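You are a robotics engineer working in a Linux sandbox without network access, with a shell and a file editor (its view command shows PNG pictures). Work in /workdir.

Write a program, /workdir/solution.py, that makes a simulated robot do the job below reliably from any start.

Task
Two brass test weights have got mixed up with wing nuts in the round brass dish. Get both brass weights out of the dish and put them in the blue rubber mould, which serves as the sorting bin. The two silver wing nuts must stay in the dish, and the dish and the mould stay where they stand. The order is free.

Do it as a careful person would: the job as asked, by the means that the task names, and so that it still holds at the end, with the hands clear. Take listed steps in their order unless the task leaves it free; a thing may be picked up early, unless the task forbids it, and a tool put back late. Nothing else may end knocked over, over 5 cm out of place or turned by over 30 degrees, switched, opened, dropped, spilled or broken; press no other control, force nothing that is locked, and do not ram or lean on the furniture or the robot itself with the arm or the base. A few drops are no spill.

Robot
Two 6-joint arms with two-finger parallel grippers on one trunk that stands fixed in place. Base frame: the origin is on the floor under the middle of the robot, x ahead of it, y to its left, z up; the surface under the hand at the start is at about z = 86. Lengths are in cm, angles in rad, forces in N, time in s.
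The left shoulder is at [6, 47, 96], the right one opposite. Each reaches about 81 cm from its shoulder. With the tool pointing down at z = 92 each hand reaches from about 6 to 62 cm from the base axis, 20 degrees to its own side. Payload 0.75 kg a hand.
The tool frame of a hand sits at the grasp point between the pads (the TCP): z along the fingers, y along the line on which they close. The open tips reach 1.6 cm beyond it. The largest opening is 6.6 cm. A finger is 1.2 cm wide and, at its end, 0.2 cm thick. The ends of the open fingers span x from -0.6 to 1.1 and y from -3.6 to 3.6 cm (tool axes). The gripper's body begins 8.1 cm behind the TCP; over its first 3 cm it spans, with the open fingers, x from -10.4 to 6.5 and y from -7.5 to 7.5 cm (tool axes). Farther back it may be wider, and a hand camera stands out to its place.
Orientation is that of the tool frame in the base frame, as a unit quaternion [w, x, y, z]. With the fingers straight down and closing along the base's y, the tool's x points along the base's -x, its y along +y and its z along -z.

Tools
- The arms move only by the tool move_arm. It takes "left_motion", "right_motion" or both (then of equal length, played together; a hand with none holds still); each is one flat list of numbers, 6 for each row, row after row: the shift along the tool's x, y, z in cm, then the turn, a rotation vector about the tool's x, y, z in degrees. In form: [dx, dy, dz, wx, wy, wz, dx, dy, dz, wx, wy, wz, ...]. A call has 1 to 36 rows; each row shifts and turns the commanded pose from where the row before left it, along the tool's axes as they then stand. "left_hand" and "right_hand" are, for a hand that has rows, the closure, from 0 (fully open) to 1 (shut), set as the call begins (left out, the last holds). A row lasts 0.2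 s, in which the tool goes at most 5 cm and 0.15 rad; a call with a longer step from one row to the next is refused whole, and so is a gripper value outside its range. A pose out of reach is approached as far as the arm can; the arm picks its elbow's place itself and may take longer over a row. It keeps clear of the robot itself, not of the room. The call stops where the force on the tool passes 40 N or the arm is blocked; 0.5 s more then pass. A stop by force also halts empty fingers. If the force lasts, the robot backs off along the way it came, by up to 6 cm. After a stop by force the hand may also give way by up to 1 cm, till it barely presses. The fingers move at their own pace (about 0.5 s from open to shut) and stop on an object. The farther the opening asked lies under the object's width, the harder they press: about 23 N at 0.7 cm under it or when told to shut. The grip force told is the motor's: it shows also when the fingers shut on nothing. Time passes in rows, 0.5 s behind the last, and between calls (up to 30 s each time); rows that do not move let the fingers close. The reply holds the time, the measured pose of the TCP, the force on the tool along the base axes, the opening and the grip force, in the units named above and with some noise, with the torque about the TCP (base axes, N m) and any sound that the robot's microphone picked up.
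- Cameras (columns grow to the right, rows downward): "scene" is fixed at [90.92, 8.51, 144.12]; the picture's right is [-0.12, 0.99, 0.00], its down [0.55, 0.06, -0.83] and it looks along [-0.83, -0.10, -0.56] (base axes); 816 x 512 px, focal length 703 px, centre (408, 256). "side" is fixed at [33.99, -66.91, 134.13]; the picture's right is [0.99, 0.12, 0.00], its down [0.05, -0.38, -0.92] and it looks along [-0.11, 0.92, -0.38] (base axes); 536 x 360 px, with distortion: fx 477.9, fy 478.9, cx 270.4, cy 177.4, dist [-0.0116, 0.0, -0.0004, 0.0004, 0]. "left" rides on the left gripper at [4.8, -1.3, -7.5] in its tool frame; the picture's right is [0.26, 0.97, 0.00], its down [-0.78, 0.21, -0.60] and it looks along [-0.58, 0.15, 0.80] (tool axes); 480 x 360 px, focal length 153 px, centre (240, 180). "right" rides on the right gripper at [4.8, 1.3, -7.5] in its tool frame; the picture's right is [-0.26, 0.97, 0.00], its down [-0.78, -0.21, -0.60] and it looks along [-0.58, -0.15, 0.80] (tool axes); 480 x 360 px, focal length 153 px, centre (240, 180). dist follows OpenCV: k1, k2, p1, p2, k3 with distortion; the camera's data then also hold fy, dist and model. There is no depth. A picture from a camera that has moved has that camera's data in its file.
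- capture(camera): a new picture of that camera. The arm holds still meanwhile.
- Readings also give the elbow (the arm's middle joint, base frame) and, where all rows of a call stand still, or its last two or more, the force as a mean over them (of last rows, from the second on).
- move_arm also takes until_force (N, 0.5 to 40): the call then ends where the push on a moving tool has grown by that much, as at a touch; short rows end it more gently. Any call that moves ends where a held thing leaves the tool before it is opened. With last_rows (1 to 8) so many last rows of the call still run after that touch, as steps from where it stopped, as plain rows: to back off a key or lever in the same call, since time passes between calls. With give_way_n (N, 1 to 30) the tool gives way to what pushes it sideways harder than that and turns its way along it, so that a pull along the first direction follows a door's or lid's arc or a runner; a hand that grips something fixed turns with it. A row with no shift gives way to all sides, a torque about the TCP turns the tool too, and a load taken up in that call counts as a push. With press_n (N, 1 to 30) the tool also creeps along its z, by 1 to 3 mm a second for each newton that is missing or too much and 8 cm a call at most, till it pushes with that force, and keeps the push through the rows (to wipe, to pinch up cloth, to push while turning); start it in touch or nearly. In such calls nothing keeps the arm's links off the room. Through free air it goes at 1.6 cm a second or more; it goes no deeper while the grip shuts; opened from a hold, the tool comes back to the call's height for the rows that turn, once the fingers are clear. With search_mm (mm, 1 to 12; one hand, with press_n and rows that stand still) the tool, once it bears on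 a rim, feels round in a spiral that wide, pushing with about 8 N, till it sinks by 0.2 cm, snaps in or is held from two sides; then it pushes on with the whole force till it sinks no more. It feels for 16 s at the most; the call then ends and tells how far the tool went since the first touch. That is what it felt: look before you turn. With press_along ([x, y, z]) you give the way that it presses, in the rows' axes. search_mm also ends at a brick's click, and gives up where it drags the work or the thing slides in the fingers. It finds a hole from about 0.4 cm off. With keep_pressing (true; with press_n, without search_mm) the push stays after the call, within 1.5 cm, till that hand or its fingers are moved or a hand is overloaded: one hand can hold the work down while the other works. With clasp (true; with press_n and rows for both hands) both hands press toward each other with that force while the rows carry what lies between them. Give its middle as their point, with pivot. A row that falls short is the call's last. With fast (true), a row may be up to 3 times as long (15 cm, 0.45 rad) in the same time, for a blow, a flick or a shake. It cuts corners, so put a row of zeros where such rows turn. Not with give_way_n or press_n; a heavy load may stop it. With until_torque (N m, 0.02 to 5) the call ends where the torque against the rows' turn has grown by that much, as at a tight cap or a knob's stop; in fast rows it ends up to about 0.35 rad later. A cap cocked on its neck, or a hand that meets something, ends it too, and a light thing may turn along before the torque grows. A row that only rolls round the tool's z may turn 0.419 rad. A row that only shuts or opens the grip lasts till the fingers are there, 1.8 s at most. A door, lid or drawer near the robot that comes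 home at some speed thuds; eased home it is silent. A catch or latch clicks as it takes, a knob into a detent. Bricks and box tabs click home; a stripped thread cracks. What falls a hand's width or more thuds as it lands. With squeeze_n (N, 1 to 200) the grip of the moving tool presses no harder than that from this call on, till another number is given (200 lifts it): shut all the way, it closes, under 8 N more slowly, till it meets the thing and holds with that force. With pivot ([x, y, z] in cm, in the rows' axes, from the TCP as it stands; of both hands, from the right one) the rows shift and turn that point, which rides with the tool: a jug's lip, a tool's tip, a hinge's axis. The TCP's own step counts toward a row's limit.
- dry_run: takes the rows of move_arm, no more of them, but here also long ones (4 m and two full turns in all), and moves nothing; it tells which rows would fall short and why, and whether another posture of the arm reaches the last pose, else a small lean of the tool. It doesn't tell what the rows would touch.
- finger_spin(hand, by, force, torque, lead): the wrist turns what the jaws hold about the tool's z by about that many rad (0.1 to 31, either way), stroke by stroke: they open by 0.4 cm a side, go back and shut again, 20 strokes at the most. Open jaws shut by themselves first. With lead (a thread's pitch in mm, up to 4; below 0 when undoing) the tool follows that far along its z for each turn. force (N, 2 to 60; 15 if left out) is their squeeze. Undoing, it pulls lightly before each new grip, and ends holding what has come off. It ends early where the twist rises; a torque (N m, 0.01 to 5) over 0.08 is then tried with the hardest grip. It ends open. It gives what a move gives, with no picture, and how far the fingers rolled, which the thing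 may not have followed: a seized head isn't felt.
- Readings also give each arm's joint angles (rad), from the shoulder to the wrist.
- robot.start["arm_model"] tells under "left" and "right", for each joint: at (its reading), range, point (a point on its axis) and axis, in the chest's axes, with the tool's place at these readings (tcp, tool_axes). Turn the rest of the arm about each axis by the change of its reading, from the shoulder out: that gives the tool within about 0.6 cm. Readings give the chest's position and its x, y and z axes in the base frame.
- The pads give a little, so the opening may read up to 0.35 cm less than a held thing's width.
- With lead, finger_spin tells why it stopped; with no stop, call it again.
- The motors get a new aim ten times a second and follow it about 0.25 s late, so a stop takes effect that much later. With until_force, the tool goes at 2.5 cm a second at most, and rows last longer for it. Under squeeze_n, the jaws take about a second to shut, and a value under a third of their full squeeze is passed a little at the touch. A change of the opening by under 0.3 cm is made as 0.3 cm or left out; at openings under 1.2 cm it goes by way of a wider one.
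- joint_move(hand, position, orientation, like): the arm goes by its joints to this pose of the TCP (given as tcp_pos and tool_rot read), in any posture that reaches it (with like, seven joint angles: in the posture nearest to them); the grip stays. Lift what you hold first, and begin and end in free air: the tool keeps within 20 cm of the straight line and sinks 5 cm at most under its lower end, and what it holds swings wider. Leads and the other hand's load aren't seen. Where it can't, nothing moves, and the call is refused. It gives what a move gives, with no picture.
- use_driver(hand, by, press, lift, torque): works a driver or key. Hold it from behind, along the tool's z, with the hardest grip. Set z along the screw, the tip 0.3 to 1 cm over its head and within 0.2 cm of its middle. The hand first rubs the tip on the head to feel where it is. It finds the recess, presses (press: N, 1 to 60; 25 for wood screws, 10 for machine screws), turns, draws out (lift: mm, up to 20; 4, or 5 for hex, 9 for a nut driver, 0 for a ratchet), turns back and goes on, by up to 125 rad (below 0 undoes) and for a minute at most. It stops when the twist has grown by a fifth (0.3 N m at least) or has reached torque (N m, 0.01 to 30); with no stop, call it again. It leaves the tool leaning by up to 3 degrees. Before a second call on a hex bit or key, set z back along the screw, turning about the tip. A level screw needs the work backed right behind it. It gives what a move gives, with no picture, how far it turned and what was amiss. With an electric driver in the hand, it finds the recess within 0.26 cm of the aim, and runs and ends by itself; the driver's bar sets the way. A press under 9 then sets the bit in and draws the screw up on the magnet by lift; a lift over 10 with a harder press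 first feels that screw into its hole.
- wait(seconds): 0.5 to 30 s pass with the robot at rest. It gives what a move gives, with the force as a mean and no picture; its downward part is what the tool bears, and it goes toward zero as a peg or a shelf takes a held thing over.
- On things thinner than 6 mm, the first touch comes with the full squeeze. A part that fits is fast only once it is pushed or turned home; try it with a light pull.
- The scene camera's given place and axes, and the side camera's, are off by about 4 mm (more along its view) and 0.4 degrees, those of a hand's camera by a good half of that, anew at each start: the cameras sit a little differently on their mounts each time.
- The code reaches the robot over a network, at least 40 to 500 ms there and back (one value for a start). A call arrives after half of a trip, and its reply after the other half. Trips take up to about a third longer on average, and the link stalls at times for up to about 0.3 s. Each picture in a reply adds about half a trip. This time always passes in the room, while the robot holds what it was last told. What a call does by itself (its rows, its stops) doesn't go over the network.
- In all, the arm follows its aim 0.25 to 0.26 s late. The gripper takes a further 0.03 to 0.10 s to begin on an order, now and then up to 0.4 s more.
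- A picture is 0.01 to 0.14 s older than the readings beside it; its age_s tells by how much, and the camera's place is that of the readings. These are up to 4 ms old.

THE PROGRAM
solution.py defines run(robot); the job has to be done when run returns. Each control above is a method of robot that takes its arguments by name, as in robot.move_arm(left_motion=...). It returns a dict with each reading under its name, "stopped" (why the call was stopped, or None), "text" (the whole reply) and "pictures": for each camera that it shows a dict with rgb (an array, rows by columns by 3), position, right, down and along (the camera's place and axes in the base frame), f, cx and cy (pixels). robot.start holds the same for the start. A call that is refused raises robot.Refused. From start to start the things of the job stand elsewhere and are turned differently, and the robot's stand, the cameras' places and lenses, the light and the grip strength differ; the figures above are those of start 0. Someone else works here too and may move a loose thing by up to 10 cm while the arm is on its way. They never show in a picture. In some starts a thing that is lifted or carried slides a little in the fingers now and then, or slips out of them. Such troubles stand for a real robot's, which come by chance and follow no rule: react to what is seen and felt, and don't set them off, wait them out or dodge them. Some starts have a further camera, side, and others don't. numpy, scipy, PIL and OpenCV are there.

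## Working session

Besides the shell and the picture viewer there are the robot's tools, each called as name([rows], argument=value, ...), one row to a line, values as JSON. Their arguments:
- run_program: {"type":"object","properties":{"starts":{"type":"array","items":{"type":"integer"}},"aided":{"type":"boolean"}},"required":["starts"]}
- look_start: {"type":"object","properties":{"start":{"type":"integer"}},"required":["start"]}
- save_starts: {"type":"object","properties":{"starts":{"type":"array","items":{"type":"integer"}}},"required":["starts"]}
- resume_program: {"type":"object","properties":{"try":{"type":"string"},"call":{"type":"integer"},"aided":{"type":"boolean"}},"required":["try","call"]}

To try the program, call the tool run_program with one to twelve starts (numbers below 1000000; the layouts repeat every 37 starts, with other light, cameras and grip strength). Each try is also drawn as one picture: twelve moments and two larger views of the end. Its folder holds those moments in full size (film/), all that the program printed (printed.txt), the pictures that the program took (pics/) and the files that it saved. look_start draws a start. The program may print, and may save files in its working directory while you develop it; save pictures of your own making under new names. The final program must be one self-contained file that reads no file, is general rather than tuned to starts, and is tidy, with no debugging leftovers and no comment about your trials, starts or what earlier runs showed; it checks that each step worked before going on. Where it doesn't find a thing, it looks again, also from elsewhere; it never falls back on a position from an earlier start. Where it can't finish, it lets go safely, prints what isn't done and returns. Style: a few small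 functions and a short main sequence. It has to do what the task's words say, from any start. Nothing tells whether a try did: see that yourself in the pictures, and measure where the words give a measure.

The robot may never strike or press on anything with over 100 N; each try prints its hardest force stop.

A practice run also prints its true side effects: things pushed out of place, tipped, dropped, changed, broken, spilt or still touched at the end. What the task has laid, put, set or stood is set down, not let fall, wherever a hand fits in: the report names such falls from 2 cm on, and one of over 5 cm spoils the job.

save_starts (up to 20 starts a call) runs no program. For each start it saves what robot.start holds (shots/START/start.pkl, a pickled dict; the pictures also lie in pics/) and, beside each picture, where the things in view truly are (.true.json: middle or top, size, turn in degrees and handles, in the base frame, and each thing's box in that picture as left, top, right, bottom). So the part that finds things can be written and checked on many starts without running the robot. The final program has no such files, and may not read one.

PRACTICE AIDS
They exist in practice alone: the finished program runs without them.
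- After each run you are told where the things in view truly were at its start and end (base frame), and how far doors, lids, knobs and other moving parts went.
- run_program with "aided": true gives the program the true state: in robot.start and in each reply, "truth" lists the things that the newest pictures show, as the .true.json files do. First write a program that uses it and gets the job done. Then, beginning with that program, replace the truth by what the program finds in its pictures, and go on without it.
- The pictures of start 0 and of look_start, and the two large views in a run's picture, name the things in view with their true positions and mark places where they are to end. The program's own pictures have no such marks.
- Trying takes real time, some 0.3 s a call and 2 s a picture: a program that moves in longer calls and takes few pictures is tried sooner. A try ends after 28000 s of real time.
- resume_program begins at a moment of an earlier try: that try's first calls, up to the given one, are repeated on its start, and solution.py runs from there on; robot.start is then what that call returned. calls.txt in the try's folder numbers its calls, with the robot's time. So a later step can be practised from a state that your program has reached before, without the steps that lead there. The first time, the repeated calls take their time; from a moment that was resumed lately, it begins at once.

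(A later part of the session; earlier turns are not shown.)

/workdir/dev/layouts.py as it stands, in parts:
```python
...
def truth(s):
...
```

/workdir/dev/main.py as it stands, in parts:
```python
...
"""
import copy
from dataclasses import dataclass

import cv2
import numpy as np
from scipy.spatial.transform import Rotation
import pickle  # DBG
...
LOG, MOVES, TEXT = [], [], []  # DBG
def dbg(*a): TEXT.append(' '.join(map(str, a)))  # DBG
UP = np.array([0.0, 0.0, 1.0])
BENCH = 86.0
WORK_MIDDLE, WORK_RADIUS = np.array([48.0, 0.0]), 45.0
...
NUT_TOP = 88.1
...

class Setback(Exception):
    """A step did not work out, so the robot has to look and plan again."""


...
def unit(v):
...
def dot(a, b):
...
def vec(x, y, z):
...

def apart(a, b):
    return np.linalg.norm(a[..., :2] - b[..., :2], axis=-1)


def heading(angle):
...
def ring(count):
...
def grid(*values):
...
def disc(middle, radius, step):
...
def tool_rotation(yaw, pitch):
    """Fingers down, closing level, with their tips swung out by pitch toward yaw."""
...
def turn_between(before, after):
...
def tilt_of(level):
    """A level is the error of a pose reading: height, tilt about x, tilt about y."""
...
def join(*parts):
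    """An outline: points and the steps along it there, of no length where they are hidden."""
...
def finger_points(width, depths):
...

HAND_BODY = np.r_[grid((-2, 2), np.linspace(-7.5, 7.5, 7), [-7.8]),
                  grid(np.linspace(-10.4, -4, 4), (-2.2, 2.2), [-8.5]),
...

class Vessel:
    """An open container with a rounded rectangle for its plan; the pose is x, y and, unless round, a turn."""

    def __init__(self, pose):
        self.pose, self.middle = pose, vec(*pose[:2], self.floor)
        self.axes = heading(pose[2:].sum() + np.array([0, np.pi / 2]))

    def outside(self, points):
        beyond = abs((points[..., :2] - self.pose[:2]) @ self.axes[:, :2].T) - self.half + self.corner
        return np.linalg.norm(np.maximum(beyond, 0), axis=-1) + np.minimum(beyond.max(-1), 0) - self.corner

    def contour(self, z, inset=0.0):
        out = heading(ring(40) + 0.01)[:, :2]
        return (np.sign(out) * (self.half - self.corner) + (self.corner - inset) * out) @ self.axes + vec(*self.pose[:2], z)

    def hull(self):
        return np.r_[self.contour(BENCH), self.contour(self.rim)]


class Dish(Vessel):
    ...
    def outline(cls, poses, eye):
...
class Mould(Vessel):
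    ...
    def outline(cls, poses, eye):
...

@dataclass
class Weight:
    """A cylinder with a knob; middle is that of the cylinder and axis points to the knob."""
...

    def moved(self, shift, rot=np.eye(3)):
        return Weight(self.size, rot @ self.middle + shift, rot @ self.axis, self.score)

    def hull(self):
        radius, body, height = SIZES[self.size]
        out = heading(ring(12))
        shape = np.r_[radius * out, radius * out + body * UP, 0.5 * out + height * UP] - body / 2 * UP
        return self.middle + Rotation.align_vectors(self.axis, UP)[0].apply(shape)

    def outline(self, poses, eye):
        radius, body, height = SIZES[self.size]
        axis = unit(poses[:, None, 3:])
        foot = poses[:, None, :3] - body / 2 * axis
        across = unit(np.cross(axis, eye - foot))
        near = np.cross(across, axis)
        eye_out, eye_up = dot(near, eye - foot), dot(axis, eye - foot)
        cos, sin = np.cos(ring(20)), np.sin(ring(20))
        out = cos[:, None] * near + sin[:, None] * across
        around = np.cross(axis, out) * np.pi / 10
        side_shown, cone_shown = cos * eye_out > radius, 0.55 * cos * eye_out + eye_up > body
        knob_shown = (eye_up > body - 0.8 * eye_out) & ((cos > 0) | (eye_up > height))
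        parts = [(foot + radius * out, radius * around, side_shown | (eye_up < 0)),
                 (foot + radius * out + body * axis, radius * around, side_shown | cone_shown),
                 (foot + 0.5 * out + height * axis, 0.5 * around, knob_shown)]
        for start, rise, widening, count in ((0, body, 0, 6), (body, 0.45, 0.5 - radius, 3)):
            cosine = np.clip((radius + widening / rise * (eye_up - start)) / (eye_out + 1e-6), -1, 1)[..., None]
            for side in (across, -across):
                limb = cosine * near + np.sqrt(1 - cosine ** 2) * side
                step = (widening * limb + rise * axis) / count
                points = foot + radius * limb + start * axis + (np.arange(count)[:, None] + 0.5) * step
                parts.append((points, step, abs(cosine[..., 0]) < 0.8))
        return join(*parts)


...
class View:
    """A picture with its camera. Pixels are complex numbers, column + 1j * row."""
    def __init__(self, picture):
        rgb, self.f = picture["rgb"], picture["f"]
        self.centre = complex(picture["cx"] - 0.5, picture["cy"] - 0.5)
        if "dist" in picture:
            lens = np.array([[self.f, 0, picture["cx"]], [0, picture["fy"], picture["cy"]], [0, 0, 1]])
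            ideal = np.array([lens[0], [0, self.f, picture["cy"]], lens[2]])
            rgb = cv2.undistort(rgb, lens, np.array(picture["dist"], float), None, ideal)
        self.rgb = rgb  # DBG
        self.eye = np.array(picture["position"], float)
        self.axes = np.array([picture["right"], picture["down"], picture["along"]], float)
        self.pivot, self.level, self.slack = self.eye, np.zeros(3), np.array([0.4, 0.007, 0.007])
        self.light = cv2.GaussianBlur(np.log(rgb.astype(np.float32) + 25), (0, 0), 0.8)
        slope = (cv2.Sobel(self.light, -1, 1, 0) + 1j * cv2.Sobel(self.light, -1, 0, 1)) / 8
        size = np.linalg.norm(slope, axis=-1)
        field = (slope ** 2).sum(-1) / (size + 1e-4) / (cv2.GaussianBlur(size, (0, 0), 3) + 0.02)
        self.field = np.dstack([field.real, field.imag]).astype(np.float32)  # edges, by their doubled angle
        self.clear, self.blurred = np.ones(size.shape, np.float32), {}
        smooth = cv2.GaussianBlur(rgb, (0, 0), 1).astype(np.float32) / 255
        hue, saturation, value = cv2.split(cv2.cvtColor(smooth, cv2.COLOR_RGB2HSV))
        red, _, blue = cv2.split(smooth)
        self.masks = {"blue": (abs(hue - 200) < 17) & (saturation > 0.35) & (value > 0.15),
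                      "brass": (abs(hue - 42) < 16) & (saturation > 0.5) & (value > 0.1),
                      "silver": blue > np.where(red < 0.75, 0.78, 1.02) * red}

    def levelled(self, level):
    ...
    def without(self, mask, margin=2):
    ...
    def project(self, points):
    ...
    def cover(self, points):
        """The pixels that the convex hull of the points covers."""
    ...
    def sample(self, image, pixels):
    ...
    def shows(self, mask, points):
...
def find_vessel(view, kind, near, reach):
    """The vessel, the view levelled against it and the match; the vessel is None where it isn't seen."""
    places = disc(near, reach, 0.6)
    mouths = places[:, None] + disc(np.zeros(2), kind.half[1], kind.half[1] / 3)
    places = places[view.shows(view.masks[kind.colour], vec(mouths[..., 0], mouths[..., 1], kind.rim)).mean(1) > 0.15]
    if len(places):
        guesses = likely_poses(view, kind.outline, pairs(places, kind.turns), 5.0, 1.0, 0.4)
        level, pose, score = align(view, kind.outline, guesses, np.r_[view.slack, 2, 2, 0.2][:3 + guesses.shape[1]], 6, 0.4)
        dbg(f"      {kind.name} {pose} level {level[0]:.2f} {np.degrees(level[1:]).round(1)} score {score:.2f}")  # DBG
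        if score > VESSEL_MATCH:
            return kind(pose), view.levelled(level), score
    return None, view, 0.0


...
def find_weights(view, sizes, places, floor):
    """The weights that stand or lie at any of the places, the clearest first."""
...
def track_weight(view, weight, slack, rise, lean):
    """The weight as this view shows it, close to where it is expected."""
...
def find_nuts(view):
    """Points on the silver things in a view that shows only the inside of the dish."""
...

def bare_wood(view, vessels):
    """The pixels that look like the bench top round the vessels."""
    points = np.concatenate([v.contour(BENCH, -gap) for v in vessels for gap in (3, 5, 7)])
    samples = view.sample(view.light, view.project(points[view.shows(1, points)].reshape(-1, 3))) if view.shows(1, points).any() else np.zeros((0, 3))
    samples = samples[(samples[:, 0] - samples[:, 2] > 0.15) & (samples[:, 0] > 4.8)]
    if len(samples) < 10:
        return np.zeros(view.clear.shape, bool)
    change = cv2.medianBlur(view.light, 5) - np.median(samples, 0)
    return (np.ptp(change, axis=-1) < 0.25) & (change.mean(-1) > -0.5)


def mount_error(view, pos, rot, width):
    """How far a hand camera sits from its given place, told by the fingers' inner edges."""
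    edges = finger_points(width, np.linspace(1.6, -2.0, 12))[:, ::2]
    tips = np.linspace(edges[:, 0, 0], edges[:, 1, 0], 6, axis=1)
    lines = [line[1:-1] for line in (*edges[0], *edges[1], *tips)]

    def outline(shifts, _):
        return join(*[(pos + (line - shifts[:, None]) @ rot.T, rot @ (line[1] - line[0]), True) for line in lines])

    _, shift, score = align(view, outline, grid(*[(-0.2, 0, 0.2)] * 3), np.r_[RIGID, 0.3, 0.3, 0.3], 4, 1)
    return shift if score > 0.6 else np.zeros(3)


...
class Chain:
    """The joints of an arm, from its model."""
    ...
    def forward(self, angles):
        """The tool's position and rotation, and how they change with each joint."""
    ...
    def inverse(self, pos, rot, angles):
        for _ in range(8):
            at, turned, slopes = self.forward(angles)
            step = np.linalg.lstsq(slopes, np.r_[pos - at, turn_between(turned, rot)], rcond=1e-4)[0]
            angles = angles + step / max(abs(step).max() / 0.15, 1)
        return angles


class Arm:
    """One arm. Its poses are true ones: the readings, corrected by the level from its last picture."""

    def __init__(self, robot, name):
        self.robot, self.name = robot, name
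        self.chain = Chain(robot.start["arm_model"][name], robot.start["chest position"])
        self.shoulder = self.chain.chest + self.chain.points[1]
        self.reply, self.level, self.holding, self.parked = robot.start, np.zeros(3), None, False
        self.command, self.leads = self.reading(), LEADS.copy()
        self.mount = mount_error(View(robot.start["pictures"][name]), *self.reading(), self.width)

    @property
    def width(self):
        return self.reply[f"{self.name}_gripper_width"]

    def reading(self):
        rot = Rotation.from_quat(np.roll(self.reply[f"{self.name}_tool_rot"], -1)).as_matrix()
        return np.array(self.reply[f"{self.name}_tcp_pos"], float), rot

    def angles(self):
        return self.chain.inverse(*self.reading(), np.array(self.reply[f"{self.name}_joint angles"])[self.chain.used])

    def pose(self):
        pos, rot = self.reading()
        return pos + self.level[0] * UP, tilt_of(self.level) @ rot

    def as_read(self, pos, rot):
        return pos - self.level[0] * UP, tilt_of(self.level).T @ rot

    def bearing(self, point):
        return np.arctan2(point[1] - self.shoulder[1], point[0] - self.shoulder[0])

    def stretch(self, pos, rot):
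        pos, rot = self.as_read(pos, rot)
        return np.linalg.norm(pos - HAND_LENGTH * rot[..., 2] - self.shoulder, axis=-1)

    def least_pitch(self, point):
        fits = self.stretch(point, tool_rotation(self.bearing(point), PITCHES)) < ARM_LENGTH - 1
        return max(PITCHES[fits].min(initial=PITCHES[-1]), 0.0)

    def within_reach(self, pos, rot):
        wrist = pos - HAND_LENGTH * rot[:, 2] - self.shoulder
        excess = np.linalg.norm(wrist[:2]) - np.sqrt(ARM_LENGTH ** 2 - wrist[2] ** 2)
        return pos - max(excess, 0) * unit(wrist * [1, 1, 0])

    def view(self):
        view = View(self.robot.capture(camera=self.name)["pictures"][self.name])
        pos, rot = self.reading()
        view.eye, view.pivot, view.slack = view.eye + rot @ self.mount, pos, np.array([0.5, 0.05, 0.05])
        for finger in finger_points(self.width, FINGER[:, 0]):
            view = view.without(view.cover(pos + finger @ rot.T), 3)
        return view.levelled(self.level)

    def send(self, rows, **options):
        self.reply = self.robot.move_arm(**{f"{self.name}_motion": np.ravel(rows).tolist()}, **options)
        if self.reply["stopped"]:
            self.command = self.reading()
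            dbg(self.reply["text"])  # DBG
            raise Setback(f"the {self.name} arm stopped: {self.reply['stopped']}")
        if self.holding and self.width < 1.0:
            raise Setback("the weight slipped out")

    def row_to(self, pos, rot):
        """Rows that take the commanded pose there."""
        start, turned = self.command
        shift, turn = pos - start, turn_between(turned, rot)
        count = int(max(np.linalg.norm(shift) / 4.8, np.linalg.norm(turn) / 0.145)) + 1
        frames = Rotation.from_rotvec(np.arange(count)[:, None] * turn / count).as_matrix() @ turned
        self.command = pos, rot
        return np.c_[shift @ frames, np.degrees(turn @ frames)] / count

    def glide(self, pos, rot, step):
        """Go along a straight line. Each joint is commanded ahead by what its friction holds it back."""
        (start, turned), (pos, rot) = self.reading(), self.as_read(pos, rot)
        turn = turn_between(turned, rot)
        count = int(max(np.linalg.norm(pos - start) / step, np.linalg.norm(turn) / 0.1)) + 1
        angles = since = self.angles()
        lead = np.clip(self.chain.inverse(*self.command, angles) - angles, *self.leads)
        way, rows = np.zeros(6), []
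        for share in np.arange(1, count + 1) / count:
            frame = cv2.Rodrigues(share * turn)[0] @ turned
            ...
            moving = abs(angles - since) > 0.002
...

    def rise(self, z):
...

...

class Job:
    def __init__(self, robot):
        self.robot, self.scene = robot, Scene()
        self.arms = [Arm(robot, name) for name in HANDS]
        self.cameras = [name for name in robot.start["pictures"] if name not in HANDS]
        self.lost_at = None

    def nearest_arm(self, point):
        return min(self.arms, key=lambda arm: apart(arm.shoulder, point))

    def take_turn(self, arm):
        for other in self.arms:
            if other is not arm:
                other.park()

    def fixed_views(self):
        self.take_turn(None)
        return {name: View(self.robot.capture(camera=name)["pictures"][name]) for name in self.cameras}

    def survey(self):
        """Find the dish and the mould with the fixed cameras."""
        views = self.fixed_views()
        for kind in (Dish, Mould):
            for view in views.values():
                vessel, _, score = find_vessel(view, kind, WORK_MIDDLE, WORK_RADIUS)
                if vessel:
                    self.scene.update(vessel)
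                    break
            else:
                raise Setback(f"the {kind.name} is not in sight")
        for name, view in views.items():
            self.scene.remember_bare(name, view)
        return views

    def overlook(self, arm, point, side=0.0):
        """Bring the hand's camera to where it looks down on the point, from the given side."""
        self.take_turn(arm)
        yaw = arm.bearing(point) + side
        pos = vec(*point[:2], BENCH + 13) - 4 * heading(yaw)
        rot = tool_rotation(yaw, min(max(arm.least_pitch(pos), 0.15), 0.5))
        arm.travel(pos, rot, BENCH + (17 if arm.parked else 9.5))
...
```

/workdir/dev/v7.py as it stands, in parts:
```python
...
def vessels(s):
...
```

View /workdir/dev/a.png

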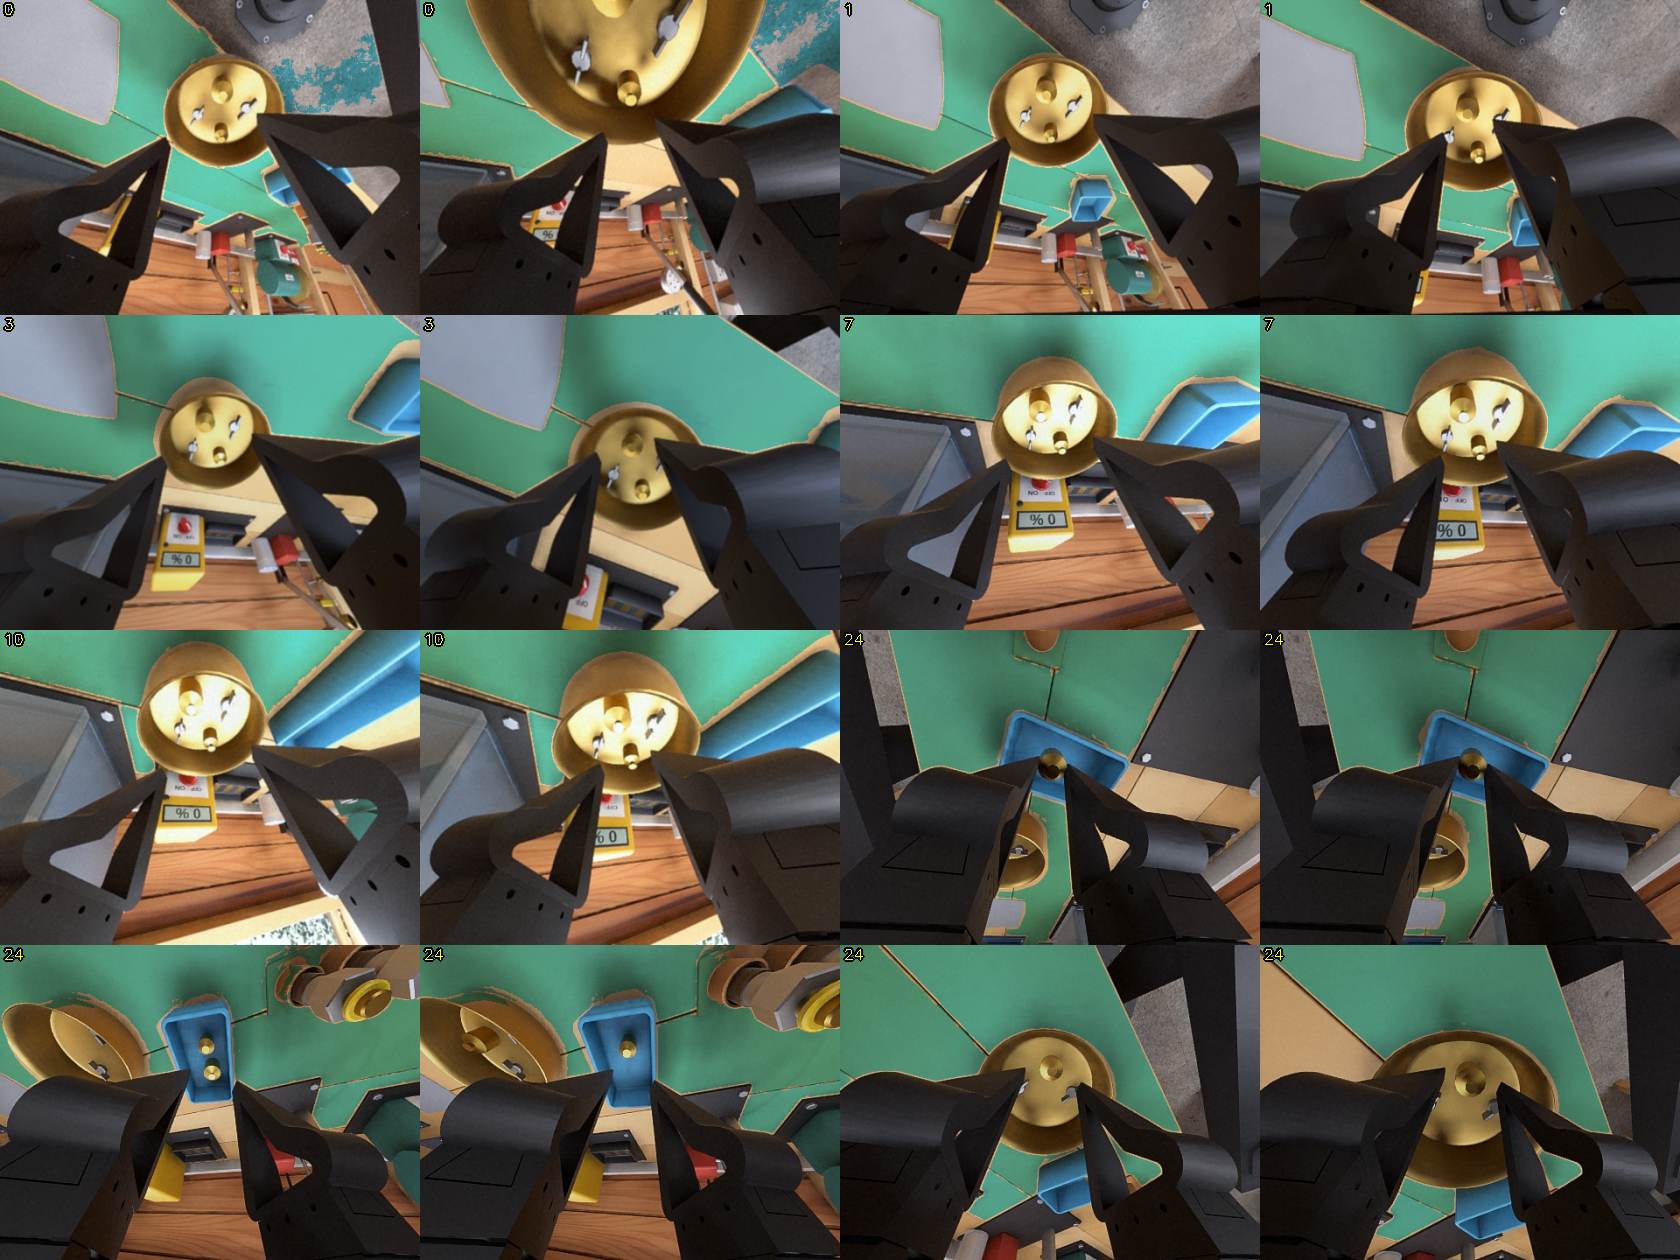

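```bash
cd /workdir/dev; cat > mv.py <<'E'
import pickle,sys,numpy as np
np.set_printoptions(precision=2,suppress=True,linewidth=200,sign=' ',floatmode='fixed')
for r in sys.argv[1:]:
    print(r)
    for m in pickle.load(open(f'../runs/{r}/log.pkl','rb'))[1]:
        print(m[0][0],f'{m[6]:5.1f}',np.round(m[1],1),'err',m[2],''.join('-0+'[int(w)+1] for w in m[3]),(m[4]*1000).round().astype(int),(m[5][:,1]*1000).round().astype(int),(m[5][:,2]*1000).round().astype(int))
E
python3 mv.py 011_start3 011_start1
```

```text
011_start3
l   2.8 [-4.00 25.10 -1.50] err [-0.27  0.18  0.34] --+0+- [ 6 19 -3 -8 -3  0] [-17   5] [-10   8]
r   4.8 [ -6.90 -15.50  -1.60] err [-0.16 -0.10  0.47] --+0+- [ 2 15  4 -3 -4 -2] [-19   5] [-10  12]
r   8.8 [21.60 15.90 -5.50] err [ 0.10 -0.23  0.14] -+--+- [ 6  1  4 -2 -6  7] [-19   5] [-8 12]
r  10.6 [-0.10  0.20 -4.10] err [ 0.01 -0.07  0.16] +++0-+ [  2  -1   7  -2 -10   1] [-19   5] [-8 17]
r  22.8 [ 1.60  1.10 -3.10] err [ 0.00 -0.01  0.20] ++--+- [ 0  8 -7  0  6 -1] [-19  10] [-12  17]
r  25.0 [ 0.30  0.40 -4.30] err [ 0.00  0.07 -0.47] +++--+ [  0 -14   9  -2  -4   0] [-19   2] [-12  22]
r  26.4 [-0.10 -0.10 -1.40] err [-0.15 -0.06 -1.04] +-+--+ [ -2 -18  -4   2   3  -3] [-30   2] [-12  20]
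r  27.5 [ 0.10  0.10  1.00] err [-0.01  0.13 -0.27] 0--0+- [ -1 -10   9  -2  -4   2] [-36   2] [-7 20]
r  28.9 [ 0.10 -0.10 -0.80] err [-0.02  0.01 -0.07] 0++--+ [ 0  1 -4  0  4  3] [-36   2] [-7 17]
r  33.1 [ 0.00  0.00  7.00] err [-0.03  0.16  0.06] 0---+- [-2  3 -3 -3  7 -3] [-34   2] [-8 17]
r  36.0 [-19.40  10.20   0.10] err [ 0.06 -0.07  0.01] +--+++ [ 1 -2  3  1 -5  1] [-35   2] [-6 17]
r  37.4 [-0.10  0.10 -1.00] err [-0.21 -0.04 -0.11] 0++0-+ [ -4   6 -14   2  10  -7] [-35   6] [-6  9]
r  39.4 [ 0.20  0.00 -3.40] err [-0.11  0.12  0.12] -++0-- [-4 -1  6  1 -5 -6] [-35   5] [-6 12]
r  41.1 [ 0.10 -0.10 -3.10] err [-0.08  0.10  0.07] -++0-- [-2  0  3  0 -1 -2] [-35   5] [-6 14]
r  45.1 [ 0.00  0.00  7.10] err [-0.03  0.05  0.02] 0--0+- [-1  2 -3  0  5 -4] [-34   5] [-8 14]
r  54.0 [ 0.00  0.00  7.50] err [-0.01 -0.03  0.18] 0+-0+- [ 0  3  1  0 -2  0] [-34   7] [-7 14]
r  56.7 [ -3.10 -27.30   4.80] err [-0.43 -0.14  0.19] --+++- [ -3  27 -14  -5   7  10] [-17   7] [-7  5]
l  62.0 [  3.30 -39.50  -5.30] err [ 0.02 -0.21  0.46] ++-+-- [-3 -5 23  5 -7 -5] [-17   2] [ 4  8]
l  65.1 [ 1.30 -2.90 -8.50] err [-0.12  0.05  0.16] -+-+-- [-2  4 -1  0 -3  0] [-17   5] [ 3  8]
l  67.7 [ 0.00  0.00  7.90] err [-0.03 -0.08 -0.89] 0--0++ [ -1 -18   2   0  -4   2] [-27   5] [ 4  8]
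l  71.0 [-1.50 35.90  5.90] err [-0.38  0.08  0.35] --+-+- [  4  27  -9 -13   7  12] [-11   5] [ 4  3]
011_start1
l   2.6 [-4.00 25.20 -1.50] err [-0.14  0.36  0.21] --+-+- [ 12  25 -12  -3   9  11] [-13   5] [-10   3]
r   4.9 [ -7.10 -16.00  -1.70] err [-0.22 -0.19  0.31] --+0+- [ 4 17 -2 -4 -2  1] [-18   5] [-10   9]
r   9.2 [17.30 17.60 -5.30] err [-0.17  0.00  0.28] ++---- [ -3  13 -10   0   9  -3] [-18  13] [-16   9]
r  11.2 [ 0.20 -0.00 -4.30] err [-0.20 -0.02 -0.07] -++0-- [-4 -1  0  3 -9 -4] [-18  12] [-16   9]
r  17.6 [-0.10 -0.30 -3.40] err [-0.09  0.10  0.28] -+-+++ [-2  3  4 -2 -6  3] [-18  14] [-14   9]
r  20.0 [ 0.30 -0.10 -3.80] err [-0.06 -0.03 -0.13] -+++-- [-1 -1 -3  2  2 -2] [-18  13] [-14   7]
r  22.0 [ 0.00  0.10 -1.80] err [-0.02 -0.01 -0.13] +++--+ [ 0 -3  1 -1 -1  1] [-18  11] [-14   7]
r  23.8 [ 0.00  0.10 -1.00] err [-0.07 -0.02 -0.04] 0++--+ [ 1  2 -5 -4  4  2] [-18  13] [-14   4]
r  28.4 [ 0.00  0.00  7.00] err [ 0.09  0.13 -0.70] 0--0+0 [ -1 -16   2   0   5  -1] [-28  13] [-12   4]
r  29.5 [ 0.00  0.00  0.50] err [ 0.05  0.04 -0.26] 0--0+0 [ 0 -3 -4  1  9  2] [-29  13] [-15   4]
r  31.9 [  3.90  15.40   0.80] err [ 0.13  0.13 -0.26] ++-+-- [  0 -20  28   1 -15   6] [-29   1] [ 2  4]
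r  35.1 [ 0.80  1.00 -4.30] err [ 0.02  0.15  0.24] 0++0-+ [-1  3  1 -2  5 -4] [-29   3] [ 2  5]
r  37.4 [-0.00 -0.10 -3.20] err [-0.04  0.10  0.27] 0++0-- [-1  6 -3 -4  4  3] [-29   6] [ 2  3]
r  38.5 [ 0.00 -0.10 -0.30] err [-0.06  0.07  0.12] 0+--++ [-2  2 -1  2  1  1] [-29   8] [ 2  3]
r  43.7 [ 0.00  0.00  6.90] err [ 0.01 -0.30 -0.99] 0--0++ [  1 -17   3   7 -13  -1] [-40   8] [ 3  3]
r  47.7 [ 0.00  0.00  8.30] err [-0.02  0.07  0.34] 0-+0+0 [ 0  6  0 -2  4  0] [-37   8] [ 3  3]
r  51.0 [-17.80 -29.10   4.70] err [-0.06 -0.24  0.57] --+++- [11 25  0 -4  6 12] [-21   8] [ 3  3]
l  56.5 [ 21.40 -33.00  -5.20] err [-0.12  0.00  0.18] -+-++- [ -2   1   5   2  -7 -11] [-13   6] [-7  3]
l  59.5 [ 1.20 -0.90 -8.30] err [-0.00 -0.20  0.29] 0+++-- [-2 -2 11 -3 -3 -4] [-13   4] [-7 10]
l  62.2 [ 0.20 -0.10 -4.40] err [-0.05 -0.24  0.28] 0+++-- [-3  1  5 -5  1  0] [-13   5] [-7 12]
l  66.0 [  0.00   0.00  12.00] err [-0.12 -0.08 -1.11] 0---++ [ -2 -13 -11  -1   2   8] [-21   5] [-14  12]
l  69.8 [-19.80  32.00   6.10] err [-0.46  0.18  0.12] --+-++ [ -3  20 -11  -4  -1  -4] [-9  5] [-14   6]
```

```bash
cd /workdir/dev; cp main.py main_v1.py; python3 - <<'E'
s=open('main.py').read()
def rep(a,b,cnt=1):
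    global s
    assert s.count(a)>=1,a
    s=s.replace(a,b) if cnt==0 else s.replace(a,b,cnt)
def between(a,b,new):
    global s
    i=s.index(a);j=s.index(b,i) if b else len(s)
    s=s[:i]+new+s[j:]

rep("from scipy.spatial.transform import Rotation","from scipy import ndimage\nfrom scipy.spatial import cKDTree\nfrom scipy.spatial.transform import Rotation")
between('BENCH = 86.0','class Setback','''BENCH, TALLEST, NUT_TOP = 86.0, 100.0, 88.1
WORK_MIDDLE, WORK_RADIUS = np.array([48.0, 0.0, BENCH]), 45.0
SIZES = {"large": (1.3, 2.5, 3.6), "small": (1.1, 2.1, 3.2)}  # radius, height of the body, whole height
VESSEL_MATCH, WEIGHT_MATCH = 0.7, 0.55

HANDS = ("left", "right")
HAND_LENGTH, FINGERTIP, FULL_OPENING = 20.0, 1.6, 6.6
EASY_STRETCH, FULL_STRETCH = 57.5, 59.5  # from the shoulder to the wrist
# How far each joint's command has to lead it against friction, turning down and up, and how far that may vary.
LEADS = np.array([(-3, -28, -10, -3, -6, -3), (3, 5, 10, 2, 6, 2)]) / 1000
LEAD_RANGE = np.array([8, 18, 14, 8, 10, 8]) / 1000
# Sections through a finger: tool z, least and greatest x, inner and outer face beyond the opening.
FINGER = np.array([(FINGERTIP, -0.05, 0.85, 0.0, 0.2), (-3.4, -1.9, 1.95, 0.45, 2.3),
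                   (-5.3, -2.7, 2.8, 0.65, 2.55), (-6.4, -2.5, 2.6, 0.7, 2.6)])
HOVER, HIGH = 6.5, TALLEST + 2.5
ATTEMPTS = 12


''')
rep('''def apart(a, b):''','''def turned(rot, points):
    return (rot @ points[..., None])[..., 0]


def apart(a, b):''')
between('HAND_BODY = ','class Vessel','''FINGER_BACKS = finger_points(0, np.arange(FINGERTIP, -5.5, -0.4))[:, 1::2].reshape(-1, 3)
HAND_BODY = np.r_[grid((-2, 2), np.linspace(-7.5, 7.5, 7), [-7.8]), grid(np.linspace(-10.4, -4, 4), (-2.2, 2.2), [-8.5])]


''')
between('    def moved(self, shift','    def outline(self, poses, eye):\n        radius','''    def moved(self, shift, rot=np.eye(3)):
        return Weight(self.size, turned(rot, self.middle) + shift, turned(rot, self.axis), self.score)

    def in_hand(self, pos, rot):
        return self.moved(-pos).moved(0, np.swapaxes(rot, -1, -2))

    def hull(self):
        radius, body, height = SIZES[self.size]
        axis = self.axis[..., None, :]
        across = unit(np.cross(axis, [0.5, 0.6, 0.7]))
        out = np.cos(ring(10))[:, None] * across + np.sin(ring(10))[:, None] * np.cross(axis, across)
        rings = [wide * out + (up - body / 2) * axis for wide, up in ((radius, 0), (radius, body), (0.5, height))]
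        return self.middle[..., None, :] + np.concatenate(rings, -2)

    def gap(self, points):
        radius, body, height = SIZES[self.size]
        along = (points - self.middle) @ self.axis
        out = np.sqrt(abs(dot(points - self.middle, points - self.middle) - along ** 2))
        return np.minimum(np.maximum(out - radius, abs(along) - body / 2), np.maximum(out - 0.5, abs(along) - height + body / 2))

''')
rep('''        self.rgb = rgb  # DBG
''','''        self.rgb = rgb
''')
rep('''    """The vessel, the view levelled against it and the match; the vessel is None where it isn't seen."""''','''    """The vessel, or None where it isn't seen, and the view levelled against it."""''')
rep("view.levelled(level), score\n    return None, view, 0.0","view.levelled(level)\n    return None, view")
between('def bare_wood','def mount_error','''def find_bench(view, seeds):
    """The pixels of the smooth, wood-coloured patches in which many of the seed points lie."""
    plain = cv2.medianBlur(view.rgb, 7).astype(np.float32)
    red, green, blue = cv2.split(plain)
    slope = np.linalg.norm(cv2.morphologyEx(np.log(plain + 25), cv2.MORPH_GRADIENT, np.ones((3, 3))), axis=-1)
    wood = (red > 100) & (red > 0.97 * green) & (green > np.where(red < 235, 1.12, 1.02) * blue)
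    patches, count = ndimage.label(wood & (slope < 0.13) & (view.clear > 0.5))
    votes = np.bincount(view.sample(patches, view.project(seeds).round()).astype(int).ravel(), minlength=count + 1)
    votes[0] = 0
    return (votes > 0.15 * votes.max())[patches]


''')
between('class Arm:',None,'''class Arm:
    """One arm. Its poses are true ones: the readings, corrected by the level from its last picture."""

    def __init__(self, robot, name):
        self.robot, self.name, self.reply = robot, name, robot.start
        self.chain = Chain(robot.start["arm_model"][name], robot.start["chest position"])
        self.shoulder = self.chain.chest + self.chain.points[1]
        self.camera = np.array([5.3, 1.3 if name == "right" else -1.3, -8.1])
        self.level, self.holding, self.parked = np.zeros(3), None, False
        self.command, self.leads, self.limit = self.reading(), LEADS.copy(), EASY_STRETCH
        self.mount = mount_error(View(robot.start["pictures"][name]), *self.reading(), self.width)

    @property
    def width(self):
        return self.reply[f"{self.name}_gripper_width"]

    def reading(self):
        rot = Rotation.from_quat(np.roll(self.reply[f"{self.name}_tool_rot"], -1)).as_matrix()
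        return np.array(self.reply[f"{self.name}_tcp_pos"], float), rot

    def angles(self):
        return self.chain.inverse(*self.reading(), np.array(self.reply[f"{self.name}_joint angles"])[self.chain.used])

    def pose(self):
        pos, rot = self.reading()
        return pos + self.level[0] * UP, tilt_of(self.level) @ rot

    def as_read(self, pos, rot):
        return pos - self.level[0] * UP, tilt_of(self.level).T @ rot

    def bearing(self, point):
        return np.arctan2(point[1] - self.shoulder[1], point[0] - self.shoulder[0])

    def wrist(self, pos, rot):
        """Where the wrist is for a pose as read, from the shoulder."""
        return pos - HAND_LENGTH * rot[..., 2] - self.shoulder

    def stretch(self, pos, rot):
        return np.linalg.norm(self.wrist(*self.as_read(pos, rot)), axis=-1)

    def within_reach(self, pos, rot):
        wrist = self.wrist(pos, rot)
        excess = np.linalg.norm(wrist[:2]) - np.sqrt(self.limit ** 2 - wrist[2] ** 2)
        return pos - max(excess, 0) * unit(wrist * [1, 1, 0])

    def view(self):
        view = View(self.robot.capture(camera=self.name)["pictures"][self.name])
        pos, rot = self.reading()
        view.eye, view.pivot, view.slack = view.eye + rot @ self.mount, pos, np.array([0.4, 0.04, 0.04])
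        for finger in finger_points(self.width, FINGER[:, 0]):
            view = view.without(view.cover(pos + finger @ rot.T), 3)
        return view.levelled(self.level)

    def send(self, rows, **options):
        """Play rows and tell whether they ran out. A stretched arm's own friction can read as a push and stop it."""
        self.reply = self.robot.move_arm(**{f"{self.name}_motion": np.ravel(rows).tolist()}, **options)
        stopped = self.reply["stopped"]
        if stopped:
            self.command = self.reading()
            dbg("    STOP", self.stretch(*self.pose()), self.reply["text"][:330])  # DBG
        if self.holding and self.width < 0.6:
            self.holding = None
            raise Setback("the weight slipped out")
        if stopped and self.stretch(*self.pose()) < EASY_STRETCH - 1:
            raise Setback(f"the {self.name} arm stopped: {stopped}")
        return not stopped

    def rows_to(self, pos, rot):
        """Rows that take the commanded pose there."""
        start, frame = self.command
        shift, turn = pos - start, turn_between(frame, rot)
        count = int(max(np.linalg.norm(shift) / 4.8, np.linalg.norm(turn) / 0.145)) + 1
        frames = Rotation.from_rotvec(np.arange(count)[:, None] * turn / count).as_matrix() @ frame
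        self.command = pos, rot
        return np.c_[shift @ frames, np.degrees(turn @ frames)] / count

    def glide(self, pos, rot, step):
        """Go straight to a pose as read. Each joint is commanded ahead by what its friction holds it back."""
        start, frame = self.reading()
        turn = turn_between(frame, rot)
        count = int(max(np.linalg.norm(pos - start) / step, np.linalg.norm(turn) / 0.1)) + 1
        angles = since = self.angles()
        lead, way, rows = self.chain.inverse(*self.command, angles) - angles, np.zeros(6), []
        for share in np.arange(1, count + 1) / count:
            place, facing = start + share * (pos - start), cv2.Rodrigues(share * turn)[0] @ frame
            angles = self.chain.inverse(self.within_reach(place, facing), facing, angles)
            moving = abs(angles - since) > 0.002
            way, since = np.where(moving, np.sign(angles - since), way), np.where(moving, angles, since)
            load = np.r_[1, max(apart(self.wrist(place, facing), np.zeros(2)) / 52, 0.4), np.ones(4)]
            lead = np.select([way < 0, way > 0], load * self.leads, np.clip(lead, *load * self.leads))
            rows.extend(self.rows_to(*self.chain.forward(angles + lead)[:2]))
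        self.parked = False
        if all(self.send(rows[first:first + 36]) for first in range(0, len(rows), 36)):
            learned = self.leads + 0.6 * (angles - self.angles()) * [way < 0, way > 0]
            self.leads = np.clip(learned, LEADS - LEAD_RANGE, LEADS + LEAD_RANGE)
        MOVES.append((self.name, pos - start, self.reading()[0] - self.within_reach(pos, rot), way, angles - self.angles(), self.leads, self.reply["clock"]))  # DBG

    def go(self, pos, rot, step, tolerance):
        """Glide till the tool is as near to a pose as it reaches, three times at most; tell whether it is."""
        pos, rot = self.as_read(pos, rot)
        for tries in range(4):
            at, facing = self.reading()
            there = np.linalg.norm(self.within_reach(pos, rot) - at) < tolerance
            if tries and step < 1: dbg("      err", at - self.within_reach(pos, rot))  # DBG
            if tries == 3 or there and np.linalg.norm(turn_between(facing, rot)) < 0.02 + tolerance / 10:
                return there
            self.glide(pos, rot, step)

    def rise(self, z):
        pos, rot = self.pose()
        if pos[2] < z and not self.go(vec(*pos[:2], z), rot, 1.0, 1.0):
            raise Setback(f"the {self.name} arm cannot rise")

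    def safe_height(self, rot):
        """An empty hand crosses over everything. A weight is carried low, just over the rims."""
        if not self.holding:
            return HIGH
        return max(Dish.rim + 1.5 - (self.holding.hull() @ rot[2]).min(), TALLEST + 0.5 - self.camera @ rot[2])

    def travel(self, pos, rot):
        """Cross to above a pose."""
        height = max(self.safe_height(rot), self.safe_height(self.pose()[1]))
        if apart(pos, self.pose()[0]) > 5 or np.linalg.norm(turn_between(self.pose()[1], rot)) > 0.4:
            self.rise(height)
            self.limit = EASY_STRETCH
            if not self.go(vec(*pos[:2], max(pos[2], height)), rot, 2.0 if self.holding else 3.0, 2.0):
                raise Setback(f"the {self.name} arm is held up")

    def approach(self, pos, rot, height):
        """Come to a height over a pose, stretched no farther than that pose needs."""
        self.limit = np.clip(self.stretch(pos, rot), EASY_STRETCH, FULL_STRETCH)
        self.go(pos + height * UP, rot, 0.9, 0.22 + 0.1 * height)
        dbg(f"    at +{height}: {self.pose()[0]} stretch {self.stretch(*self.pose()):.2f} t {self.reply['clock']}")  # DBG

    def grip(self, width):
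        self.holding = None
        self.send(np.zeros((3, 6)), **{f"{self.name}_hand": float(np.clip(1 - width / FULL_OPENING, 0, 1))})

    def park(self):
        if not self.parked and not self.holding:
            place = vec(24, 0.7 * self.shoulder[1], 108)
            self.travel(place, tool_rotation(self.bearing(place), 0.0))
            self.parked = True


# ---------------------------------------------------------------- planning

class Scene:
    """What has been seen: vessels, weights, nuts, and for each cell of the bench how high things may reach there."""
    cells = vec(*np.mgrid[10:91, -60:61], BENCH)

    def __init__(self):
        self.vessels, self.weights, self.nuts = {}, {}, np.zeros((0, 3))
        self.bare, self.tops = np.zeros(self.cells.shape[:2], bool), np.full(self.cells.shape[:2], TALLEST)

    def cell(self, points):
        index = np.clip(np.round(points[..., :2] - self.cells[0, 0, :2]), 0, np.array(self.bare.shape) - 1).astype(int)
        return index[..., 0], index[..., 1]

    def vessel_at(self, point):
        return next((vessel for vessel in self.vessels.values() if vessel.outside(point) < 0), None)

    def floor_at(self, point):
        vessel = self.vessel_at(point)
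        return vessel.floor if vessel else BENCH

    def missing(self):
        return [size for size in SIZES if size not in self.weights]

    def unsorted(self):
        return [weight for weight in self.weights.values() if not isinstance(self.vessel_at(weight.middle), Mould)]

    def update(self, vessel):
        """Take a vessel's new pose; what was in it goes along."""
        old = self.vessels.get(type(vessel), vessel)
        shift = vessel.middle - old.middle
        self.weights = {size: w.moved(shift) if old.outside(w.middle) < 0 else w for size, w in self.weights.items()}
        if isinstance(vessel, Dish):
            self.nuts = self.nuts + shift
        self.vessels[type(vessel)] = vessel

    def hidden(self, view):
        return np.any([view.cover(vessel.hull()) for vessel in self.vessels.values()], 0)

    def only(self, view, vessel):
        """The view cut down to the inside of a vessel or, for None, to the open bench."""
        return view.without(~view.cover(vessel.contour(vessel.rim, vessel.wall + 0.15)) if vessel else self.hidden(view), 1)

    def wood(self, view):
        seeds = [vessel.contour(BENCH, -gap) for vessel in self.vessels.values() for gap in (2, 4, 6)]
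        return find_bench(self.only(view, None), np.concatenate(seeds + [self.cells[self.bare][::10]]))

    def chart(self, view):
        """Lower the tops wherever the view looks past them onto the bench or a vessel; give the cells it shows bare."""
        wood = self.wood(view)
        low = ndimage.binary_erosion(ndimage.binary_closing(wood | self.hidden(view), iterations=2), iterations=3)
        for height in range(0, 14, 2):
            self.tops = np.minimum(self.tops, np.where(view.shows(low, self.cells + height * UP), BENCH + height, TALLEST))
        return view.shows(ndimage.binary_closing(wood, iterations=2), self.cells)

    def chart_anew(self, views):
        self.tops[:] = TALLEST
        self.bare = np.any([self.chart(view) for view in views], 0)
        if self.bare.any():
            bench = cv2.fillConvexPoly(np.zeros(self.bare.shape), cv2.convexHull(cv2.findNonZero(np.uint8(self.bare))), 1)
            self.tops[(np.cumsum(bench, 0) == 0) & bench.any(0)] = BENCH

    def note_nuts(self, view):
        view = self.only(view, self.vessels[Dish])
        self.nuts = np.r_[self.nuts[~view.shows(1, self.nuts)] if len(self.nuts) else self.nuts, find_nuts(view)]

    def find_missing(self, view, vessel, near):
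        """The missing weights that a view shows in a vessel or, for None, on the bench near a point."""
        if vessel:
            places = disc(vessel.middle, 6, 0.33)
            places = places[vessel.outside(places) < -vessel.wall - 0.9]
        else:
            places = disc(near, WORK_RADIUS if near is WORK_MIDDLE else 14, 0.33)
            places = places[ndimage.binary_dilation(self.bare, iterations=6)[self.cell(places)] & (self.tops[self.cell(places)] < TALLEST - 3)]
            places = places[self.only(view, None).shows(view.masks["brass"] & ~self.wood(view), vec(*places.T, BENCH + 1.2))]
        view = self.only(view, vessel)
        if isinstance(vessel, Dish):
            view = view.without(view.masks["silver"])
        for weight in self.weights.values():
            view = view.without(view.cover(weight.hull()))
        return find_weights(view, self.missing(), places, vessel.floor if vessel else BENCH)

    def gap(self, points, camera, target, size):
        """The least gap from each set of points, and from each camera's housing, to all but the weight of this size."""
        z = points[..., 2]
        gaps = [z - self.floor_at(target) + 0.4] + [w.gap(points) for w in self.weights.values() if w.size != size]
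        for vessel in self.vessels.values():
            outside, beside = vessel.outside(points), abs(vessel.outside(camera) + vessel.wall / 2) - vessel.wall / 2
            gaps.append(np.maximum(-outside - vessel.wall if vessel.outside(target) < 0 else outside, z - vessel.rim))
            gaps.append(np.maximum(beside, camera[..., 2] - vessel.rim) - 1.1 + 0 * z)
        if len(self.nuts):
            low, near = z < NUT_TOP + 0.8, np.full(z.shape, 9.0)
            near[low] = cKDTree(self.nuts[:, :2]).query(points[low][:, :2])[0]
            gaps.append(np.maximum(1.5 * (near - 0.5), z - NUT_TOP))
        return np.min(gaps, axis=(0, 2))

    def risk(self, arm, pos, rot, width, weight, held):
        """What speaks against each tool pose at a weight: a long stretch, tight gaps and tall things near the hand."""
        pos, rot, target = pos[:, None], rot[:, None], weight.middle.reshape(-1, 3).mean(0)
        fingers = FINGER_BACKS + np.sign(FINGER_BACKS) * vec(0, width[:, None] / 2, 0)
        fingers, body, camera = (pos + turned(rot, part) for part in (fingers, HAND_BODY, arm.camera))
        gap = self.gap(np.concatenate([fingers, body] + [weight.hull()] * held, 1), camera, target, weight.size)
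        upper = np.concatenate([fingers[:, 8::9], body, camera - UP], 1)
        tall = np.clip(ndimage.maximum_filter(self.tops, 3)[self.cell(upper)] - np.maximum(upper[..., 2], BENCH + 6), 0, 2).sum(1)
        stretch = arm.stretch(pos, rot)[:, 0]
        self.info = f"gap {gap[0]:.2f} tall {tall[0]:.1f} stretch {stretch[0]:.1f} pos {pos[0, 0]}"  # DBG
        return (10 * np.maximum(0.8 - gap, 0) ** 2 + 2 * np.log1p(tall)
                + 0.25 * np.maximum(stretch - 56.5, 0) ** 2 + 8 * np.maximum(stretch - 58.6, 0) ** 2)

    def handover_spot(self, arms):
        """A bare place on the bench that both arms reach well, or None."""
        room = ndimage.distance_transform_edt(self.bare)
        gap = np.min([vessel.outside(self.cells) for vessel in self.vessels.values()], 0)
        reach = np.max([apart(self.cells, arm.shoulder) for arm in arms], 0)
        cost = (np.maximum(reach - 58, 0) / 5) ** 2 + 0.3 * np.maximum(9 - room, 0) ** 2 + 0.3 * np.maximum(7 - gap, 0) ** 2
        cost[room < 3.5] = np.inf
        dbg(f"    handover {self.cells.reshape(-1, 3)[cost.argmin()]} cost {cost.min():.1f} room {room.ravel()[cost.argmin()]:.1f} gap {gap.ravel()[cost.argmin()]:.1f}")  # DBG
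        return self.cells.reshape(-1, 3)[cost.argmin()] if np.isfinite(cost.min()) else None


# A grasp: yaw from the arm's bearing, pitch, play of the opening, depth of the fingertips, place across them.
GRASP = [(-1.6, 1.6), (-0.5, 1.0), (0.8, 1.7), (0.55, 1.6), (0.2, 0.75)]
# A set-down: yaw, pitch, play, height over the floor, x and y from the mould's middle.
SET_DOWN = [(-1.6, 1.6), (-0.5, 1.0), (0.6, 1.2), (0.2, 3.5), (-4.5, 4.5), (-4.5, 4.5)]


def optimise(cost, limits, start=None):
    """The least cost within the limits and where it lies: random points, then ever closer round the best of them."""
    random, (low, high) = np.random.default_rng(0), np.transpose(limits)
    points = random.uniform(low, high, (1500, len(low))) if start is None else start[None]
    for spread in np.geomspace(0.25 if start is None else 0.05, 0.01, 16 if start is None else 8):
        best = points[np.argsort(cost(points))[:10]]
        steps = spread * (high - low) * random.normal(size=(400, len(low))) * (random.random((400, len(low))) < 0.4)
        points = np.r_[best, np.clip(random.choice(best, 400) + steps, low, high)]
    return cost(points[:1])[0], points[0]


def grasp_pose(arm, weight, grasp):
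    """The tool's position and rotation, and the weight's width between the fingers."""
    yaw, pitch, _, depth, across = grasp.T
    rot = tool_rotation(arm.bearing(weight.middle) + yaw, pitch)
    reach = rot[..., 1] @ (weight.hull() - weight.middle).T
    top = SIZES[weight.size][1] / 2 if weight.upright else 0.3
    tips = vec(across, -(reach.max(-1) + reach.min(-1)) / 2, FINGERTIP)
    return weight.middle + vec(0, 0, top - depth) - turned(rot, tips), rot, np.ptp(reach, axis=-1)


def set_down_pose(scene, arm, held, spot, set_down):
    """The tool's position and rotation that put a held weight at a spot on the bench or, for None, in the mould."""
    yaw, pitch, _, drop, x, y = set_down.T
    middle = scene.vessels[Mould].middle if spot is None else spot
    rot = tool_rotation(arm.bearing(middle) + yaw, pitch)
    hull = held.moved(0, rot).hull()
    foot = vec(hull[..., 0].mean(-1), hull[..., 1].mean(-1), hull[..., 2].min(-1))
    return middle + vec(x * (spot is None), y * (spot is None), drop) - foot, rot


def set_down_cost(scene, arm, held, span, spot, set_downs):
    yaw, pitch, play, drop, x, y = set_downs.T
    pos, rot = set_down_pose(scene, arm, held, spot, set_downs)
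    weight = held.moved(pos, rot)
    lean = np.arccos(np.clip(weight.axis[:, 2], -1, 1))
    first = spot is None and all(w in scene.unsorted() for w in scene.weights.values() if w.size != held.size)
    return (scene.risk(arm, pos, rot, span + play, weight, scene.vessels[Mould].middle if spot is None else spot)
            + 0.2 * yaw ** 2 + (pitch / 0.6) ** 2 - 2 * (play - 1.2) + 1.5 * drop + 8 * np.maximum(drop - 1.2, 0) ** 2
            + (np.minimum(lean, abs(lean - np.pi / 2) + 0.1) / 0.2) ** 2 + first * np.maximum(2.3 - np.hypot(x, y), 0) ** 2)


def trip_cost(scene, arm, weight, spot, trips):
    """The cost of each grasp together with its set-down. A lying weight is best taken across, else by its ends."""
    grasps, set_downs = np.hsplit(trips, [len(GRASP)])
    yaw, pitch, play, depth, across = grasps.T
    pos, rot, span = grasp_pose(arm, weight, grasps)
    endwise = (rot[..., 1] @ weight.axis) ** 2
    cost = (scene.risk(arm, pos, rot, span + play, weight) + 0.2 * yaw ** 2 + (pitch / 0.6) ** 2 + 2 * (1.7 - play) ** 2
            + 8 * np.maximum(1.4 - depth, 0) ** 2 + 5 * (across - 0.4) ** 2 + 40 * endwise * (1 - endwise) + 3 * endwise)
    scene.info1 = scene.info  # DBG
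    return cost + set_down_cost(scene, arm, weight.in_hand(pos, rot), span, spot, set_downs)


def plan_trip(scene, arm, weight, spot, start=None):
    cost, trip = optimise(lambda trips: trip_cost(scene, arm, weight, spot, trips), GRASP + SET_DOWN, start)
    if cost < 60: dbg(f"    trip {arm.name} to {spot} cost {cost:.1f}: {np.degrees(trip[:2]).round()} {trip[2:5]} {scene.info1} -> {np.degrees(trip[5:7]).round()} {trip[7:]} {scene.info}")  # DBG
    return cost, trip


def plan_set_down(scene, arm, spot, start=None):
    cost, way = optimise(lambda ways: set_down_cost(scene, arm, arm.holding, arm.width + 0.1, spot, ways), SET_DOWN, start)
    dbg(f"    set down {arm.name} at {spot} cost {cost:.1f}: {np.degrees(way[:2]).round()} {way[2:]} {scene.info}")  # DBG
    return cost, way


def plan_route(scene, arms, weight):
    """The arm, its trip and, where the weight is better taken anew from the bench, the spot for that."""
    routes = [(*plan_trip(scene, arm, weight, None), arm, None) for arm in arms]
    spot = scene.handover_spot(arms) if min(route[0] for route in routes) > 8 else None
    if spot is not None and apart(spot, weight.middle) > 5:
        standing = Weight(weight.size, spot + SIZES[weight.size][1] / 2 * UP, UP)
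        onward = min(plan_trip(scene, arm, standing, None)[0] for arm in arms) + 4
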